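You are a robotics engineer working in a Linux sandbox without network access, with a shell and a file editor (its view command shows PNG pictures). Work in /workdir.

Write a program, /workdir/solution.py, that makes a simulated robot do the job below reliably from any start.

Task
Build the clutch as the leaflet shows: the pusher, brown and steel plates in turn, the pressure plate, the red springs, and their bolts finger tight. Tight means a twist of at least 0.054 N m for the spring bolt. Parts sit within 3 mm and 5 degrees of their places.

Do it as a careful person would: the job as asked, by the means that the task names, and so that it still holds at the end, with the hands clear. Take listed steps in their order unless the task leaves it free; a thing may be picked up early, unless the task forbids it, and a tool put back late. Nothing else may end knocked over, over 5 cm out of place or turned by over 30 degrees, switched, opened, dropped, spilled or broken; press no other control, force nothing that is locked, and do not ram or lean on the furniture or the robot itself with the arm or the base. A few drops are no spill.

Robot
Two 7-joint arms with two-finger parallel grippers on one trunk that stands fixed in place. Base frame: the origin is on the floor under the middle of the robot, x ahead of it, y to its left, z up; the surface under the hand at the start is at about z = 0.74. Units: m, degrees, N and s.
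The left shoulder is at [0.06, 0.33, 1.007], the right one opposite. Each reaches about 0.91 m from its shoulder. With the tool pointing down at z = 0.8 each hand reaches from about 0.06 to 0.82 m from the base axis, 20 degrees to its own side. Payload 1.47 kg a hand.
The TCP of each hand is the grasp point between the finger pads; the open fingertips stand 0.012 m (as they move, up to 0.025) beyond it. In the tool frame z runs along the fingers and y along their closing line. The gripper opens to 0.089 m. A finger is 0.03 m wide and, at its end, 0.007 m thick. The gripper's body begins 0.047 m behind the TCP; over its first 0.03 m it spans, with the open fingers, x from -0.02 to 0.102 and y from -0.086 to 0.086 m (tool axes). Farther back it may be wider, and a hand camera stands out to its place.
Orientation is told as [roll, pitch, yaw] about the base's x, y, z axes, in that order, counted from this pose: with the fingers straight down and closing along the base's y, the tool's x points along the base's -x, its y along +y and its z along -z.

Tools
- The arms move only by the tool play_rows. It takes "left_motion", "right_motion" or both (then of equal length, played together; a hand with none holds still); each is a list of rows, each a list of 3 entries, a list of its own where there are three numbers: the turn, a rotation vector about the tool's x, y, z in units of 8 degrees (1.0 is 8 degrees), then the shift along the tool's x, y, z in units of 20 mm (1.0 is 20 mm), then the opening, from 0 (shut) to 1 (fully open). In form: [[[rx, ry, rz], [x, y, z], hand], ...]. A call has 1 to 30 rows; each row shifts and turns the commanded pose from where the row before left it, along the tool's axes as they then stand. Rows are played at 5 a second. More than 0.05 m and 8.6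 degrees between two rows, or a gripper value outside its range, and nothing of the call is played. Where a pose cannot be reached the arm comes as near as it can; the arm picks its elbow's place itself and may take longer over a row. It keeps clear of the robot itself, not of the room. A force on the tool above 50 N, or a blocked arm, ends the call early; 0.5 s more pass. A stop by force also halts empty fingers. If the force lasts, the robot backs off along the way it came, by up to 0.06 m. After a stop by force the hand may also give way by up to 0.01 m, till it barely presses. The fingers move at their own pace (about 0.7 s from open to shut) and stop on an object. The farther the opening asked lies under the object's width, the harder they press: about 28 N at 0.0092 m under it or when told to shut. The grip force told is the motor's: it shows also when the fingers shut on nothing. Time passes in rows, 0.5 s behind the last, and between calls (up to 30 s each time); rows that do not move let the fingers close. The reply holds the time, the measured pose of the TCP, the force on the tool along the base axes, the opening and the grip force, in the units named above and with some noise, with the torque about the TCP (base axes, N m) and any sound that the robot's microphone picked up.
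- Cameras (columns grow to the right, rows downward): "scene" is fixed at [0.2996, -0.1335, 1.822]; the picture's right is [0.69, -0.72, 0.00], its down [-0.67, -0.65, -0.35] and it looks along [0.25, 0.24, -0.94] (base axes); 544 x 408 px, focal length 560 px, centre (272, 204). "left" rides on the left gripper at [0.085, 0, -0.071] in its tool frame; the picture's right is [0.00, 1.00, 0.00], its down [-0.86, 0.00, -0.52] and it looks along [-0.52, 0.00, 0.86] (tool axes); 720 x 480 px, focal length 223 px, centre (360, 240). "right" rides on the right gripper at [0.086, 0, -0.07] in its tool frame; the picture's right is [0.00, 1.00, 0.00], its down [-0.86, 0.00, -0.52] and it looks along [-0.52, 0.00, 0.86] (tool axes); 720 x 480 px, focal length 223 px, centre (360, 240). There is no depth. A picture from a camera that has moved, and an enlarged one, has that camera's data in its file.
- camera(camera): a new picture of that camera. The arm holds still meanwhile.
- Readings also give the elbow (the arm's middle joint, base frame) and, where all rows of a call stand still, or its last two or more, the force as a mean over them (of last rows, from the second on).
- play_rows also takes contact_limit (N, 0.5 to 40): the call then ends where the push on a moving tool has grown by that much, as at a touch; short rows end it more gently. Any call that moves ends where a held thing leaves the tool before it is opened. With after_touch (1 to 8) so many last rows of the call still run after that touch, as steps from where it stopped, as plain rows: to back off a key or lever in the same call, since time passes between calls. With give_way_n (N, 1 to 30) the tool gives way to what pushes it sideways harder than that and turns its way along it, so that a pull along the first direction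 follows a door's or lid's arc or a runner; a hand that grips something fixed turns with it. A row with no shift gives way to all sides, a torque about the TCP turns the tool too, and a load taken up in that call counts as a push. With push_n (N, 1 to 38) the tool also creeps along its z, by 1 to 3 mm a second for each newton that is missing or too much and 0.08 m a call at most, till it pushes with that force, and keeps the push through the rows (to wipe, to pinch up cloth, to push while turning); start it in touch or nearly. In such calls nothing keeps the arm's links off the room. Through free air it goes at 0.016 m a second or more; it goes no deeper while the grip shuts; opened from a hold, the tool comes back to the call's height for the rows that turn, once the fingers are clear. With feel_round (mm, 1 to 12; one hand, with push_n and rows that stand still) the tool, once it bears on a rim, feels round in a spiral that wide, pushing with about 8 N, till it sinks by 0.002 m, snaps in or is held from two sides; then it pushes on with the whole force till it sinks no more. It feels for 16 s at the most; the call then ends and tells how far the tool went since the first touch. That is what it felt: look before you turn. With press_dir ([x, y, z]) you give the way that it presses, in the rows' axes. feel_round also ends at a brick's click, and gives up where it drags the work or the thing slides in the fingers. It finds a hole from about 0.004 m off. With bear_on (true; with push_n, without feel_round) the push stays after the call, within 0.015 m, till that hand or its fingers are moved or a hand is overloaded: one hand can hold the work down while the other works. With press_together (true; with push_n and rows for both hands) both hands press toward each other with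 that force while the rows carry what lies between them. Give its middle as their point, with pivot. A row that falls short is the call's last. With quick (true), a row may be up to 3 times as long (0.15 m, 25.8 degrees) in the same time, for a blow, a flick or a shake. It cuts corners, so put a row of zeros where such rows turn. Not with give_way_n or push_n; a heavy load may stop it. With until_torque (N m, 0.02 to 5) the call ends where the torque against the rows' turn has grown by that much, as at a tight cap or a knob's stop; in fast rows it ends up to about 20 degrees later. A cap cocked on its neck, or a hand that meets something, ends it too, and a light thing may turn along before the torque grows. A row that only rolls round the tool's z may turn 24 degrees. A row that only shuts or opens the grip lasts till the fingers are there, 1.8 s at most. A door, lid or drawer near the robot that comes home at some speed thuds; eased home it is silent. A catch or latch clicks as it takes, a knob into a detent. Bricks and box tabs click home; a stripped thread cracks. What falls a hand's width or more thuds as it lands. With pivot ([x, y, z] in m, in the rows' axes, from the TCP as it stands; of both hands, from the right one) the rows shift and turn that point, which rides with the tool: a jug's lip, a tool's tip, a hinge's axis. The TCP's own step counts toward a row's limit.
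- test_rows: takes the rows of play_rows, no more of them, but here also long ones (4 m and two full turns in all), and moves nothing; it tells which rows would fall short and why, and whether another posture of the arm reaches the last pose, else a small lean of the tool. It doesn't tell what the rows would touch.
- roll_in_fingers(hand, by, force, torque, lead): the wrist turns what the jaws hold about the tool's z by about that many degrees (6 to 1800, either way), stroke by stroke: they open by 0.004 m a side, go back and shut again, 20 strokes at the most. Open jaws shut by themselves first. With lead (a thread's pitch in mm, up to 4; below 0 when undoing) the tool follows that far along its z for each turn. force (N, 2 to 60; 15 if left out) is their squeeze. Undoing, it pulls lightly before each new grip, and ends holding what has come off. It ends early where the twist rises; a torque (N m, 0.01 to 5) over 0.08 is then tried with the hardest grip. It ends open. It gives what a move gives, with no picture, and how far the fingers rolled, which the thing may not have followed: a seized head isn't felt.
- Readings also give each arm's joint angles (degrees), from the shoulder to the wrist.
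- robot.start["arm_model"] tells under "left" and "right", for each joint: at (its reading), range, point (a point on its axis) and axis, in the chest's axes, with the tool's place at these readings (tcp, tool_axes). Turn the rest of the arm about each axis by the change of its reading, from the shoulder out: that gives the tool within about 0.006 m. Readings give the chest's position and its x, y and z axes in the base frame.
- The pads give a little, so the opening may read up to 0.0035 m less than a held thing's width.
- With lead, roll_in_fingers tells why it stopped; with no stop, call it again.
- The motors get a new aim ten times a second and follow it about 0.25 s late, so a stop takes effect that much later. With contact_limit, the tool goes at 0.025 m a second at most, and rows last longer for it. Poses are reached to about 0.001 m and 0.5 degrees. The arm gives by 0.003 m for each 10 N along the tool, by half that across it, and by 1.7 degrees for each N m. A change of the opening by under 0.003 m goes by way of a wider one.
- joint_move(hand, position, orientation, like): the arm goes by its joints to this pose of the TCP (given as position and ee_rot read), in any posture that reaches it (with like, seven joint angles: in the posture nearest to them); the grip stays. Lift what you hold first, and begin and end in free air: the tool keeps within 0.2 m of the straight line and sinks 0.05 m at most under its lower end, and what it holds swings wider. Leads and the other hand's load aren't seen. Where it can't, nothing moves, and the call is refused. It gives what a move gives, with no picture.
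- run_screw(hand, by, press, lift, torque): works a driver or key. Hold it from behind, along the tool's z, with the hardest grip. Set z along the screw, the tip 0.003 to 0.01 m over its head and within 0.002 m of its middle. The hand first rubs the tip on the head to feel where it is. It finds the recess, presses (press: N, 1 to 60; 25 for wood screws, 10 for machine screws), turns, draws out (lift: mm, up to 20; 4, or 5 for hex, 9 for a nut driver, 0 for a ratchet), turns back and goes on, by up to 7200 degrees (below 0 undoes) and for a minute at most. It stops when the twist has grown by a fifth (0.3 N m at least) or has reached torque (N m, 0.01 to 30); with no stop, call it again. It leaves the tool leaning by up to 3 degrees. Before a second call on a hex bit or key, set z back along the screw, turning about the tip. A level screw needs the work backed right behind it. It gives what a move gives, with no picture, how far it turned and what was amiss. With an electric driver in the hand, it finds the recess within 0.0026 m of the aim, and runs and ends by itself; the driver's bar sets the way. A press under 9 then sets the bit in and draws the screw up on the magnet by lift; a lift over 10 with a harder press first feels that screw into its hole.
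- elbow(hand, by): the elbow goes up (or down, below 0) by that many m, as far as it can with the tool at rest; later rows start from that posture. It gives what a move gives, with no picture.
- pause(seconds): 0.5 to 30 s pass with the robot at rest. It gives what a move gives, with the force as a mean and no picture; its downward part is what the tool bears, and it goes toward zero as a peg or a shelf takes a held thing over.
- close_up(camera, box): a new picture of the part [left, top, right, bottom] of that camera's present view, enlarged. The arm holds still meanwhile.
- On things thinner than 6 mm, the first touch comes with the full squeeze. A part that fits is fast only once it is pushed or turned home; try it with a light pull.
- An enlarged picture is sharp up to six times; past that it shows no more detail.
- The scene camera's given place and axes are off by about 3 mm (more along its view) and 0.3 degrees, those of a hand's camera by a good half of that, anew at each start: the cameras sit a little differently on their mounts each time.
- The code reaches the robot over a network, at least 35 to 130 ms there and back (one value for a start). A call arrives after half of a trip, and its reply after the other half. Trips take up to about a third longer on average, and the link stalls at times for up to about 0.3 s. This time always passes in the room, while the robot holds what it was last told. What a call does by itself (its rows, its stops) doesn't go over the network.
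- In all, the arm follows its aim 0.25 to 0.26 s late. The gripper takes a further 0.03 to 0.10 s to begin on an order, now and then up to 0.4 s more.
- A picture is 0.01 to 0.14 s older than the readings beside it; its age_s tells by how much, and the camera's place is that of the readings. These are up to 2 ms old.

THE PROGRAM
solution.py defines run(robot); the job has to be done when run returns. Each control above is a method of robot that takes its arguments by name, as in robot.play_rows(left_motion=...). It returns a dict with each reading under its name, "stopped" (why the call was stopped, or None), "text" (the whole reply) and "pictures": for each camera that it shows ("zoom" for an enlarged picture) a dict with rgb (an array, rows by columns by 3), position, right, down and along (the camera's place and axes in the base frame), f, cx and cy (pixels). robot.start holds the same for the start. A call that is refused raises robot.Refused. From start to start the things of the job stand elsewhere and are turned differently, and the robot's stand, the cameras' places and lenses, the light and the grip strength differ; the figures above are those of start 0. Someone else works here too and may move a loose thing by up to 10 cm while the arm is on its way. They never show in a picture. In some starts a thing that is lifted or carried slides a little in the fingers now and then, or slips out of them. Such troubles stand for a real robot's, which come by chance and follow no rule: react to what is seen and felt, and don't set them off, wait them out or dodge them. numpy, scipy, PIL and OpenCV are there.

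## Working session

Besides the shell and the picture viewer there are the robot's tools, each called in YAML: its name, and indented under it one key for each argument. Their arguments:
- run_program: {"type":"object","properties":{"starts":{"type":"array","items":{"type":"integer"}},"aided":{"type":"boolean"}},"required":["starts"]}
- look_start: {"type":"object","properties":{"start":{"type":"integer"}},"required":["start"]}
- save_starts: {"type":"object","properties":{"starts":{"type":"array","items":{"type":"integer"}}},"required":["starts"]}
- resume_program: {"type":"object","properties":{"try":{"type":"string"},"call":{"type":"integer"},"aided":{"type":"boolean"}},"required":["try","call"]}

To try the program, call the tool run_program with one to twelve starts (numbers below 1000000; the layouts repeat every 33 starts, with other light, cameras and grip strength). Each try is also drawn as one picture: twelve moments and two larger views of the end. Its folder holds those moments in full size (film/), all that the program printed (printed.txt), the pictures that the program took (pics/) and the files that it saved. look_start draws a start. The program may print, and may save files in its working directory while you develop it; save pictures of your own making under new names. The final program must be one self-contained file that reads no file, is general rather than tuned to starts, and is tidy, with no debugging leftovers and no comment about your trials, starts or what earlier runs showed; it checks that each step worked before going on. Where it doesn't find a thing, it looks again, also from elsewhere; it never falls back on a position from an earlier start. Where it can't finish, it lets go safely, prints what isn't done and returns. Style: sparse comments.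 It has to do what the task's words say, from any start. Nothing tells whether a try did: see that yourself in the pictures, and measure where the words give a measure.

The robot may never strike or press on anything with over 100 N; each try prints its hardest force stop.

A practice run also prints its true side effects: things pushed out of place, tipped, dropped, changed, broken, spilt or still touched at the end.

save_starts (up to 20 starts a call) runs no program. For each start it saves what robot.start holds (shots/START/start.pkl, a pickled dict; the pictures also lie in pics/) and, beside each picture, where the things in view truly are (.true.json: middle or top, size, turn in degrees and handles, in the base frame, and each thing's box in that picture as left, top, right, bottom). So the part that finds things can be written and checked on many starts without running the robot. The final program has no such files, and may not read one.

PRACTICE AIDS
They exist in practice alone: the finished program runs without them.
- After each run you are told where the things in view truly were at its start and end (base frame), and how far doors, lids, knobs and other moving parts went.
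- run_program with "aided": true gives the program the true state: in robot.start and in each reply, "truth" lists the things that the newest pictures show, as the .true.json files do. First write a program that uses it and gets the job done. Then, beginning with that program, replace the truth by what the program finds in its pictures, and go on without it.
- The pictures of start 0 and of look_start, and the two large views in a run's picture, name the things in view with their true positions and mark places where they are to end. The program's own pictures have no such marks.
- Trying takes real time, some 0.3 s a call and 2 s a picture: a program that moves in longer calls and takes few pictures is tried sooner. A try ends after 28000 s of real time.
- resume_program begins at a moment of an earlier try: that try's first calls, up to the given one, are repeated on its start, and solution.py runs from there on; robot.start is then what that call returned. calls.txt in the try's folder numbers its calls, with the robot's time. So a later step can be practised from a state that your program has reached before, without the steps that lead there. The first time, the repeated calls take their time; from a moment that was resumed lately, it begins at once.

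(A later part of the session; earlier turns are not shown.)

run_program:
  starts: [199,200,202,204,212,219]
  aided: true

```text
start 199: the program ran to its end; ended at 1427 s after 693 calls; force stops 0; side effects: none; picture: runs/029_start199/film.png
truly, at the start (base frame, m): clutch basket middle [0.517, 0.053, 0.788], turned -82.0 degrees; friction plate middle [0.498, 0.403, 0.761], turned -91.0 degrees; friction plate middle [0.495, 0.263, 0.761], turned -82.0 degrees; friction plate middle [0.638, 0.399, 0.761], turned -105.0 degrees; friction plate middle [0.635, 0.259, 0.761], turned -86.0 degrees; steel plate middle [0.526, -0.131, 0.761], turned -84.0 degrees; steel plate middle [0.524, -0.271, 0.761], turned -95.0 degrees; steel plate middle [0.666, -0.133, 0.761], turned -79.0 degrees; pressure plate middle [0.664, -0.273, 0.771], turned -81.0 degrees; clutch pusher middle [0.759, 0.012, 0.751], turned -16.0 degrees; clutch spring middle [0.751, 0.241, 0.753], turned 60.0 degrees; clutch spring middle [0.346, 0.033, 0.753], turned 77.0 degrees; clutch spring middle [0.672, 0.04, 0.761], turned 90.0 degrees; clutch spring middle [0.612, 0.019, 0.748], turned 99.0 degrees; spring bolt middle [0.693, 0.162, 0.752], turned -106.0 degrees; spring bolt middle [0.772, 0.325, 0.752], turned -54.0 degrees
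truly, at the end (base frame, m): clutch basket middle [0.517, 0.054, 0.788], turned -82.0 degrees; friction plate middle [0.517, 0.054, 0.794], turned -172.0 degrees; friction plate middle [0.517, 0.053, 0.785], turned 8.0 degrees; friction plate middle [0.517, 0.054, 0.799], turned 98.0 degrees; friction plate middle [0.517, 0.054, 0.79], turned 8.0 degrees; steel plate middle [0.516, 0.054, 0.788], turned 7.0 degrees; steel plate middle [0.516, 0.054, 0.796], turned -173.0 degrees; steel plate middle [0.516, 0.053, 0.792], turned -82.0 degrees; pressure plate middle [0.517, 0.054, 0.812], turned 8.0 degrees; clutch pusher middle [0.517, 0.054, 0.796], turned -72.0 degrees; clutch spring middle [0.751, 0.241, 0.753], turned 60.0 degrees; clutch spring middle [0.346, 0.033, 0.753], turned 77.0 degrees; clutch spring middle [0.672, 0.04, 0.761], turned 90.0 degrees; clutch spring middle [0.612, 0.019, 0.748], turned 99.0 degrees; spring bolt middle [0.693, 0.162, 0.752], turned -106.0 degrees; spring bolt middle [0.772, 0.325, 0.752], turned -54.0 degrees
Trouble with the pressure plate: the pressure plate does not lie flat in the basket
Trouble with the pressure plate: no pressure plate could be found and reached
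Trouble with the pressure plate: no pressure plate could be found and reached
Trouble with the pressure plate: no pressure plate could be found and reached
Trouble with the pressure plate: no pressure plate could be found and reached
Trouble with the pressure plate: no pressure plate could be found and reached
Trouble with the pressure plate: no pressure plate could be found and reached
Not done: pressure plate, spring, spring, spring, spring, bolt, bolt, bolt, bolt

start 200: the program ran to its end; ended at 2588 s after 1782 calls; force stops 0; side effects: none; picture: runs/029_start200/film.png
truly, at the start (base frame, m): clutch basket middle [0.485, 0.114, 0.788], turned -84.0 degrees; friction plate middle [0.472, 0.5, 0.761], turned -118.0 degrees; friction plate middle [0.407, 0.376, 0.761], turned -109.0 degrees; friction plate middle [0.596, 0.435, 0.761], turned -132.0 degrees; friction plate middle [0.531, 0.311, 0.761], turned -113.0 degrees; steel plate middle [0.523, -0.075, 0.761], turned -83.0 degrees; steel plate middle [0.523, -0.215, 0.761], turned -94.0 degrees; steel plate middle [0.663, -0.075, 0.761], turned -78.0 degrees; pressure plate middle [0.663, -0.215, 0.771], turned -80.0 degrees; clutch pusher middle [0.757, -0.152, 0.751], turned -18.0 degrees; clutch spring middle [0.598, 0.14, 0.761], turned -155.0 degrees; clutch spring middle [0.633, 0.13, 0.761], turned 100.0 degrees; clutch spring middle [0.73, 0.246, 0.753], turned 75.0 degrees; clutch spring middle [0.752, 0.024, 0.753], turned -140.0 degrees; spring bolt middle [0.587, 0.037, 0.75], turned -115.0 degrees; spring bolt middle [0.753, 0.122, 0.752], turned 37.0 degrees
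truly, at the end (base frame, m): clutch basket middle [0.485, 0.114, 0.788], turned -83.0 degrees; friction plate middle [0.485, 0.114, 0.799], turned -174.0 degrees; friction plate middle [0.485, 0.114, 0.79], turned -173.0 degrees; friction plate middle [0.485, 0.115, 0.794], turned 96.0 degrees; friction plate middle [0.485, 0.115, 0.785], turned -173.0 degrees; steel plate middle [0.485, 0.115, 0.788], turned 8.0 degrees; steel plate middle [0.485, 0.115, 0.796], turned -84.0 degrees; steel plate middle [0.485, 0.115, 0.792], turned -83.0 degrees; pressure plate middle [0.485, 0.114, 0.812], turned -83.0 degrees; clutch pusher middle [0.485, 0.114, 0.796], turned 1.0 degrees; clutch spring middle [0.465, 0.13, 0.823], turned -147.0 degrees; clutch spring middle [0.47, 0.094, 0.823], turned 51.0 degrees; clutch spring middle [0.504, 0.098, 0.823], turned 40.0 degrees; clutch spring middle [0.502, 0.134, 0.823], turned -146.0 degrees; spring bolt middle [0.344, 0.179, 0.747], turned -76.0 degrees; spring bolt middle [0.753, 0.122, 0.752], turned 37.0 degrees
Trouble with the steel plate: the steel plate has turned in the fingers
While clearing the left hand: the steel plate left the left hand
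Trouble with the steel plate: the steel plate left the right hand
Trouble with the steel plate: the steel plate left the right hand
Trouble with the pressure plate: the pressure plate does not lie flat in the basket
Trouble with the bolt: the bolt does not get tight
Trouble with the bolt: the bolt does not get tight
Trouble with the bolt: the bolt does not get tight
Trouble with the bolt: the bolt does not get tight
Trouble with the bolt: the bolt does not get tight
Trouble with the bolt: the bolt does not get tight
Trouble with the bolt: the bolt does not get tight
Not done: bolt, bolt, bolt, bolt

start 202: the program ran to its end; ended at 1222 s after 561 calls; force stops 0; side effects: none; picture: runs/029_start202/film.png
truly, at the start (base frame, m): clutch basket middle [0.528, 0.06, 0.788], turned -90.0 degrees; friction plate middle [0.509, 0.444, 0.761], turned -94.0 degrees; friction plate middle [0.499, 0.305, 0.761], turned -85.0 degrees; friction plate middle [0.649, 0.434, 0.761], turned -108.0 degrees; friction plate middle [0.638, 0.294, 0.761], turned -89.0 degrees; steel plate middle [0.442, -0.131, 0.761], turned -81.0 degrees; steel plate middle [0.448, -0.271, 0.761], turned -92.0 degrees; steel plate middle [0.582, -0.125, 0.761], turned -76.0 degrees; pressure plate middle [0.588, -0.265, 0.771], turned -78.0 degrees; clutch pusher middle [0.642, 0.06, 0.765], turned 90.0 degrees; clutch spring middle [0.711, 0.183, 0.753], turned 171.0 degrees; clutch spring middle [0.616, 0.128, 0.748], turned -95.0 degrees; clutch spring middle [0.41, 0.048, 0.753], turned 2.0 degrees; clutch spring middle [0.7, -0.072, 0.753], turned 84.0 degrees; spring bolt middle [0.626, 0.009, 0.752], turned -74.0 degrees; spring bolt middle [0.745, 0.055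, 0.752], turned -115.0 degrees
truly, at the end (base frame, m): clutch basket middle [0.527, 0.06, 0.788], turned -90.0 degrees; friction plate middle [0.509, 0.444, 0.761], turned -94.0 degrees; friction plate middle [0.527, 0.06, 0.785], turned -180.0 degrees; friction plate middle [0.649, 0.434, 0.761], turned -108.0 degrees; friction plate middle [0.638, 0.294, 0.761], turned -89.0 degrees; steel plate middle [0.528, 0.059, 0.807], turned -1.0 degrees; steel plate middle [0.527, 0.061, 0.809], turned -180.0 degrees; steel plate middle [0.527, 0.061, 0.806], turned 13.0 degrees; pressure plate middle [0.588, -0.265, 0.771], turned -78.0 degrees; clutch pusher middle [0.527, 0.061, 0.796], turned 70.0 degrees; clutch spring middle [0.711, 0.183, 0.753], turned 171.0 degrees; clutch spring middle [0.616, 0.128, 0.748], turned -95.0 degrees; clutch spring middle [0.41, 0.048, 0.753], turned 2.0 degrees; clutch spring middle [0.7, -0.072, 0.753], turned 84.0 degrees; spring bolt middle [0.626, 0.009, 0.752], turned -74.0 degrees; spring bolt middle [0.745, 0.055, 0.752], turned -115.0 degrees
Trouble with the steel plate: the steel plate does not lie flat in the basket
Trouble with the steel plate: the steel plate does not lie flat in the basket
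Trouble with the steel plate: the steel plate does not lie flat in the basket
Trouble with the steel plate: the steel plate does not lie flat in the basket
Trouble with the steel plate: the steel plate does not lie flat in the basket
Trouble with the steel plate: no steel plate could be found and reached
Trouble with the steel plate: no steel plate could be found and reached
Not done: steel plate, brown plate, steel plate, brown plate, steel plate, brown plate, pressure plate, spring, spring, spring, spring, bolt, bolt, bolt, bolt

start 204: the program ran to its end; ended at 1452 s after 706 calls; force stops 0; side effects: none; picture: runs/029_start204/film.png
truly, at the start (base frame, m): clutch basket middle [0.416, 0.012, 0.788], turned -172.0 degrees; friction plate middle [0.485, 0.377, 0.761], turned -88.0 degrees; friction plate middle [0.49, 0.237, 0.761], turned -79.0 degrees; friction plate middle [0.625, 0.382, 0.761], turned -102.0 degrees; friction plate middle [0.63, 0.242, 0.761], turned -83.0 degrees; steel plate middle [0.523, -0.175, 0.761], turned -83.0 degrees; steel plate middle [0.523, -0.315, 0.761], turned -94.0 degrees; steel plate middle [0.663, -0.175, 0.761], turned -78.0 degrees; pressure plate middle [0.663, -0.315, 0.771], turned -80.0 degrees; clutch pusher middle [0.759, -0.217, 0.751], turned 97.0 degrees; clutch spring middle [0.557, -0.009, 0.753], turned -69.0 degrees; clutch spring middle [0.554, 0.068, 0.753], turned 42.0 degrees; clutch spring middle [0.627, 0.092, 0.748], turned 90.0 degrees; clutch spring middle [0.628, -0.005, 0.748], turned 87.0 degrees; spring bolt middle [0.595, 0.096, 0.752], turned 1.0 degrees; spring bolt middle [0.671, 0.034, 0.764], turned 180.0 degrees
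truly, at the end (base frame, m): clutch basket middle [0.415, 0.011, 0.788], turned -171.0 degrees; friction plate middle [0.415, 0.011, 0.794], turned 98.0 degrees; friction plate middle [0.414, 0.011, 0.785], turned -81.0 degrees; friction plate middle [0.415, 0.011, 0.799], turned 98.0 degrees; friction plate middle [0.415, 0.011, 0.79], turned 9.0 degrees; steel plate middle [0.414, 0.011, 0.788], turned -82.0 degrees; steel plate middle [0.415, 0.011, 0.796], turned -172.0 degrees; steel plate middle [0.415, 0.011, 0.792], turned -170.0 degrees; pressure plate middle [0.415, 0.011, 0.812], turned 8.0 degrees; clutch pusher middle [0.415, 0.011, 0.796], turned 121.0 degrees; clutch spring middle [0.557, -0.009, 0.753], turned -69.0 degrees; clutch spring middle [0.554, 0.068, 0.753], turned 42.0 degrees; clutch spring middle [0.627, 0.092, 0.748], turned 90.0 degrees; clutch spring middle [0.628, -0.005, 0.748], turned 87.0 degrees; spring bolt middle [0.595, 0.096, 0.752], turned 1.0 degrees; spring bolt middle [0.758, 0.228, 0.752], turned 179.0 degrees
Trouble with the pusher: the right hand is caught
Trouble with the pressure plate: the pressure plate does not lie flat in the basket
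Trouble with the pressure plate: no pressure plate could be found and reached
Trouble with the pressure plate: no pressure plate could be found and reached
Trouble with the pressure plate: no pressure plate could be found and reached
Trouble with the pressure plate: no pressure plate could be found and reached
Trouble with the pressure plate: no pressure plate could be found and reached
Trouble with the pressure plate: no pressure plate could be found and reached
Not done: pressure plate, spring, spring, spring, spring, bolt, bolt, bolt, bolt

start 212: the program ran to its end; ended at 1307 s after 658 calls; force stops 0; side effects: none; picture: runs/029_start212/film.png
truly, at the start (base frame, m): clutch basket middle [0.528, 0.06, 0.788], turned -90.0 degrees; friction plate middle [0.523, 0.385, 0.761], turned -90.0 degrees; friction plate middle [0.523, 0.245, 0.761], turned -81.0 degrees; friction plate middle [0.663, 0.385, 0.761], turned -104.0 degrees; friction plate middle [0.663, 0.245, 0.761], turned -85.0 degrees; steel plate middle [0.543, -0.126, 0.761], turned -80.0 degrees; steel plate middle [0.551, -0.266, 0.761], turned -91.0 degrees; steel plate middle [0.683, -0.119, 0.761], turned -75.0 degrees; pressure plate middle [0.691, -0.258, 0.771], turned -77.0 degrees; clutch pusher middle [0.761, 0.353, 0.751], turned 121.0 degrees; clutch spring middle [0.767, 0.308, 0.753], turned -75.0 degrees; clutch spring middle [0.408, 0.107, 0.753], turned -98.0 degrees; clutch spring middle [0.615, 0.085, 0.753], turned 41.0 degrees; clutch spring middle [0.622, 0.138, 0.753], turned 97.0 degrees; spring bolt middle [0.427, 0.191, 0.752], turned -50.0 degrees; spring bolt middle [0.678, 0.079, 0.76], turned -10.0 degrees
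truly, at the end (base frame, m): clutch basket middle [0.528, 0.06, 0.788], turned -90.0 degrees; friction plate middle [0.528, 0.061, 0.794], turned -180.0 degrees; friction plate middle [0.528, 0.06, 0.785], turned 0.0 degrees; friction plate middle [0.528, 0.06, 0.799], turned 180.0 degrees; friction plate middle [0.528, 0.06, 0.79], turned 0.0 degrees; steel plate middle [0.528, 0.06, 0.788], turned 1.0 degrees; steel plate middle [0.528, 0.06, 0.796], turned 180.0 degrees; steel plate middle [0.528, 0.061, 0.792], turned -90.0 degrees; pressure plate middle [0.528, 0.061, 0.812], turned 0.0 degrees; clutch pusher middle [0.528, 0.06, 0.796], turned 164.0 degrees; clutch spring middle [0.767, 0.308, 0.753], turned -75.0 degrees; clutch spring middle [0.408, 0.107, 0.753], turned -98.0 degrees; clutch spring middle [0.614, 0.085, 0.753], turned 48.0 degrees; clutch spring middle [0.622, 0.138, 0.753], turned 97.0 degrees; spring bolt middle [0.427, 0.191, 0.752], turned -50.0 degrees; spring bolt middle [0.678, 0.079, 0.76], turned -10.0 degrees
Trouble with the pressure plate: the pressure plate does not lie flat in the basket
Trouble with the pressure plate: no pressure plate could be found and reached
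Trouble with the pressure plate: no pressure plate could be found and reached
Trouble with the pressure plate: no pressure plate could be found and reached
Trouble with the pressure plate: no pressure plate could be found and reached
Trouble with the pressure plate: no pressure plate could be found and reached
Trouble with the pressure plate: no pressure plate could be found and reached
Not done: pressure plate, spring, spring, spring, spring, bolt, bolt, bolt, bolt

start 219: the program ran to its end; ended at 1868 s after 1003 calls; force stops 0; side effects: none; picture: runs/029_start219/film.png
truly, at the start (base frame, m): clutch basket middle [0.52, -0.068, 0.788], turned 0.0 degrees; friction plate middle [0.523, 0.285, 0.761], turned -90.0 degrees; friction plate middle [0.523, 0.145, 0.761], turned -81.0 degrees; friction plate middle [0.663, 0.285, 0.761], turned -104.0 degrees; friction plate middle [0.663, 0.145, 0.761], turned -85.0 degrees; steel plate middle [0.503, -0.229, 0.761], turned -86.0 degrees; steel plate middle [0.495, -0.369, 0.761], turned -97.0 degrees; steel plate middle [0.643, -0.238, 0.761], turned -81.0 degrees; pressure plate middle [0.635, -0.377, 0.771], turned -83.0 degrees; clutch pusher middle [0.768, -0.062, 0.75], turned 16.0 degrees; clutch spring middle [0.356, 0.165, 0.753], turned -174.0 degrees; clutch spring middle [0.669, -0.032, 0.761], turned 91.0 degrees; clutch spring middle [0.382, -0.056, 0.753], turned 15.0 degrees; clutch spring middle [0.353, 0.049, 0.753], turned -145.0 degrees; spring bolt middle [0.764, 0.253, 0.752], turned 141.0 degrees; spring bolt middle [0.755, 0.181, 0.752], turned 94.0 degrees
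truly, at the end (base frame, m): clutch basket middle [0.52, -0.067, 0.788], turned 0.0 degrees; friction plate middle [0.52, -0.067, 0.794], turned -91.0 degrees; friction plate middle [0.519, -0.066, 0.785], turned 180.0 degrees; friction plate middle [0.519, -0.066, 0.799], turned -90.0 degrees; friction plate middle [0.52, -0.066, 0.79], turned -1.0 degrees; steel plate middle [0.52, -0.066, 0.788], turned -179.0 degrees; steel plate middle [0.52, -0.067, 0.796], turned 1.0 degrees; steel plate middle [0.519, -0.067, 0.792], turned -90.0 degrees; pressure plate middle [0.52, -0.067, 0.812], turned 0.0 degrees; clutch spring middle [0.356, 0.165, 0.753], turned -174.0 degrees; clutch spring middle [0.669, -0.032, 0.761], turned 91.0 degrees; clutch spring middle [0.382, -0.056, 0.753], turned 15.0 degrees; clutch spring middle [0.353, 0.049, 0.753], turned -145.0 degrees; spring bolt middle [0.764, 0.253, 0.752], turned 141.0 degrees; spring bolt middle [0.755, 0.181, 0.752], turned 94.0 degrees; spring bolt middle [0.752, 0.035, 0.752], turned -41.0 degrees
Trouble with the pusher: the pusher is no longer where it was
Trouble with the pusher: the fingers did not shut on the pusher
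Trouble with the pusher: the pusher does not go into its place
Trouble with the pusher: the pusher left the right hand
Trouble with the pressure plate: the pressure plate does not lie flat in the basket
Trouble with the pressure plate: no pressure plate could be found and reached
Trouble with the pressure plate: no pressure plate could be found and reached
Trouble with the pressure plate: no pressure plate could be found and reached
Trouble with the pressure plate: no pressure plate could be found and reached
Trouble with the pressure plate: no pressure plate could be found and reached
Trouble with the pressure plate: no pressure plate could be found and reached
Not done: pressure plate, spring, spring, spring, spring, bolt, bolt, bolt, bolt
```

```bash
cd /workdir; wc -l src/*.py; cat build.sh; cat xt.py; cat tr.sh; ls runs | tail -20
```

```text
  120 src/a_base.py
  145 src/b_shapes.py
  290 src/c_vision.py
  211 src/d_arms.py
  141 src/e_survey.py
  133 src/f_grasps.py
  340 src/g_job.py
  224 src/h_job.py
 1604 total
#!/bin/bash
# usage: build.sh [extra]  -> solution.py ; lib.py is the same without the extra
cd /workdir; cat src/*.py > lib.py; cat lib.py "$@" > solution.py; python3 -m py_compile solution.py


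# ---- dev tracing
import pickle,time,os,sys,traceback,resource
_T={'tag':'','n':0,'last':None}
_log=open('trace.txt','w',buffering=1)
def ps(P): return f"{(P.p*1e3).round(1)} y{P.yaw:.1f} t{P.tilt:.1f}"
def _f(x):
    if isinstance(x,Pose): return ps(x)
    if isinstance(x,Shape): return x.name
    if isinstance(x,Arm): return x.name
    if isinstance(x,Loose): return f"{[s.name for s in x.shapes]}@{(x.place*1e3).round(0)}"
    if isinstance(x,Load): return f'L({x.shape.name} e{x.end})'
    if isinstance(x,Grasp): return f"G(end{x.end} {ps(x.tool)} c{x.cost:.1f})"
    if isinstance(x,(tuple,list)): return '('+', '.join(_f(y) for y in x)+')' if len(x)<8 else '[..]'
    if isinstance(x,View): return f"v{getattr(x,'n','')}"
    if isinstance(x,(float,np.floating)): return f"{x:.4g}"
    if isinstance(x,np.ndarray): return str(x.round(3)) if x.size<4 else 'M'
    if callable(x) or isinstance(x,(Workshop,Clutch)): return ''
    return str(x)
def tr(*a):
    print(f"{_T['last']['t'] if _T['last'] else 0:7.1f} c{_T['n']} cpu{time.process_time():.0f}",*a,file=_log)
def _wrap(cls,name,extra=None,tag=False):
    f=getattr(cls,name) if cls else globals()[name]
    def g(*a,**k):
        if tag: _T['tag']=name; tr('>',name,*[_f(x) for x in a])
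        try: r=f(*a,**k)
        except Trouble as e: tr('!',name,e); raise
        tr(' ',name,*[_f(x) for x in a],'->',_f(r),extra(*a) if extra else ''); return r
    if cls: setattr(cls,name,g)
    else: globals()[name]=g
_call=Arm.call
def _c(self,tool,**k):
    _T['last']=self.latest; _T['n']+=1; r=_call(self,tool,**k)
    if r.get('stopped') and tool!='close_up': tr('   stop',self.name,r['stopped'][:110],r.get(self.name+'_wrist_force'))
    odd=[x for x in r if not x.startswith(('left_','right_','chest','text','truth','pictures','stopped')) and x!='t' and 'allow a turn' not in x]
    if odd and tool!='close_up': tr('   note',self.name,tool,{x[:70]:str(r[x])[:60] for x in odd})
    return r
Arm.call=_c
_pf=open('log.pkl','wb'); _pic=Arm.picture; _T['v']=0
def _p(self,box):
    v=_pic(self,box); p=dict(self.latest['pictures']['zoom']); p['rgb']=cv2.imencode('.png',p['rgb'])[1]; v.n=_T['v']; _T['v']+=1
    pickle.dump(dict(tag=_T['tag'],hand=self.name,pic=p,hands=[(T.p,T.R,o) for T,o in v.hands],camera=(self.camera.p,self.camera.R),hue=self.table_hue,t=self.latest['t'],truth=self.latest.get('truth')),_pf); _pf.flush(); return v
Arm.picture=_p
_sup=support
def support(views,shape,pose,*a):
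    s=_sup(views,shape,pose,*a)
    if sys._getframe(1).f_code.co_name not in ('refine','bolt_height','<genexpr>'): tr('     sup',sys._getframe(1).f_code.co_name,_f(views),shape.name,ps(pose),f"{s:.2f}")
    return s
_wrap(View,'share')
for n in ('recognise_part','recognise_plate','recognise_fallen'): _wrap(None,n)
for n in ('examine','pick_up','hand_over','put_down','look_for_missing','drag'): _wrap(Workshop,n,tag=True)
_wrap(Workshop,'survey',lambda s:ps(s.basket)+' T'+_f(s.table.trays)+' R'+_f(s.table.racks)+' '+' '.join(f"{l.shapes[0].name[:3]}{(l.place*1e3).round().astype(int).tolist()}" for l in s.table.loose),True)
_wrap(Workshop,'calibrate',lambda s,a:str((a.camera.p*1e3).round(1)),True)
for n in ('plan_grasp','plan_meeting'): _wrap(Workshop,n)
_wrap(Workshop,'measure_load',lambda s,a,v:ps(a.load.pose)+f' sup {_sup(v,a.load.shape,a.pose@a.load.pose):.2f}')
_wrap(Workshop,'view_basket',lambda s,a:ps(s.basket),True)
for n in ('insert_plate','insert_part','tighten','plate_is_seated','pusher_is_seated','spring_is_seated'): _wrap(Clutch,n,tag=True)
for n in ('bolt_height','bring_watcher'): _wrap(Clutch,n)
_wrap(Clutch,'check_plate',tag=True)
_sl=Arm.slide
def _s(self,end,way,*a,**k):
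    r=_sl(self,end,way,*a,**k)
    if r>1.2*MM: tr('   short',self.name,f'{r*1e3:.1f}',ps(self.pose))
    return r
Arm.slide=_s
_wrap(Arm,'take',lambda a,*_:f"w{a.width*1e3:.1f}")
_wrap(Arm,'release',lambda a,*_:f"tool {ps(a.pose)} w{a.width*1e3:.1f}")
_wrap(Arm,'jump',lambda a,*_:str(a.latest[a.name+'_joint angles']))
_wr=Arm.would_reach
def _w(self,t):
    _T['n']+=1; r=_wr(self,t)
    if not r: tr('   would not reach',self.name,ps(t))
    return r
Arm.would_reach=_w
_at=Clutch.attempt
def _a(self,name,step,left):
    tr('=====',name,left,f'rss{resource.getrusage(0).ru_maxrss//1024}'); return _at(self,name,step,left)
Clutch.attempt=_a
#!/bin/bash
# tr.sh run pattern
grep -v "allow a turn[^,]*, [^,]*$" runs/$1/trace.txt | grep -E "$2" | sed 's/cpu[0-9]* *//; s/  */ /g' | cut -c1-${3:-170}
025_start24
025_start29
025_start6
025_start7
025_start8
026_start100
026_start114
026_start121
027_start114
027_start121
027_start133
028_start114
028_start121
028_start133
029_start199
029_start200
029_start202
029_start204
029_start212
029_start219
```

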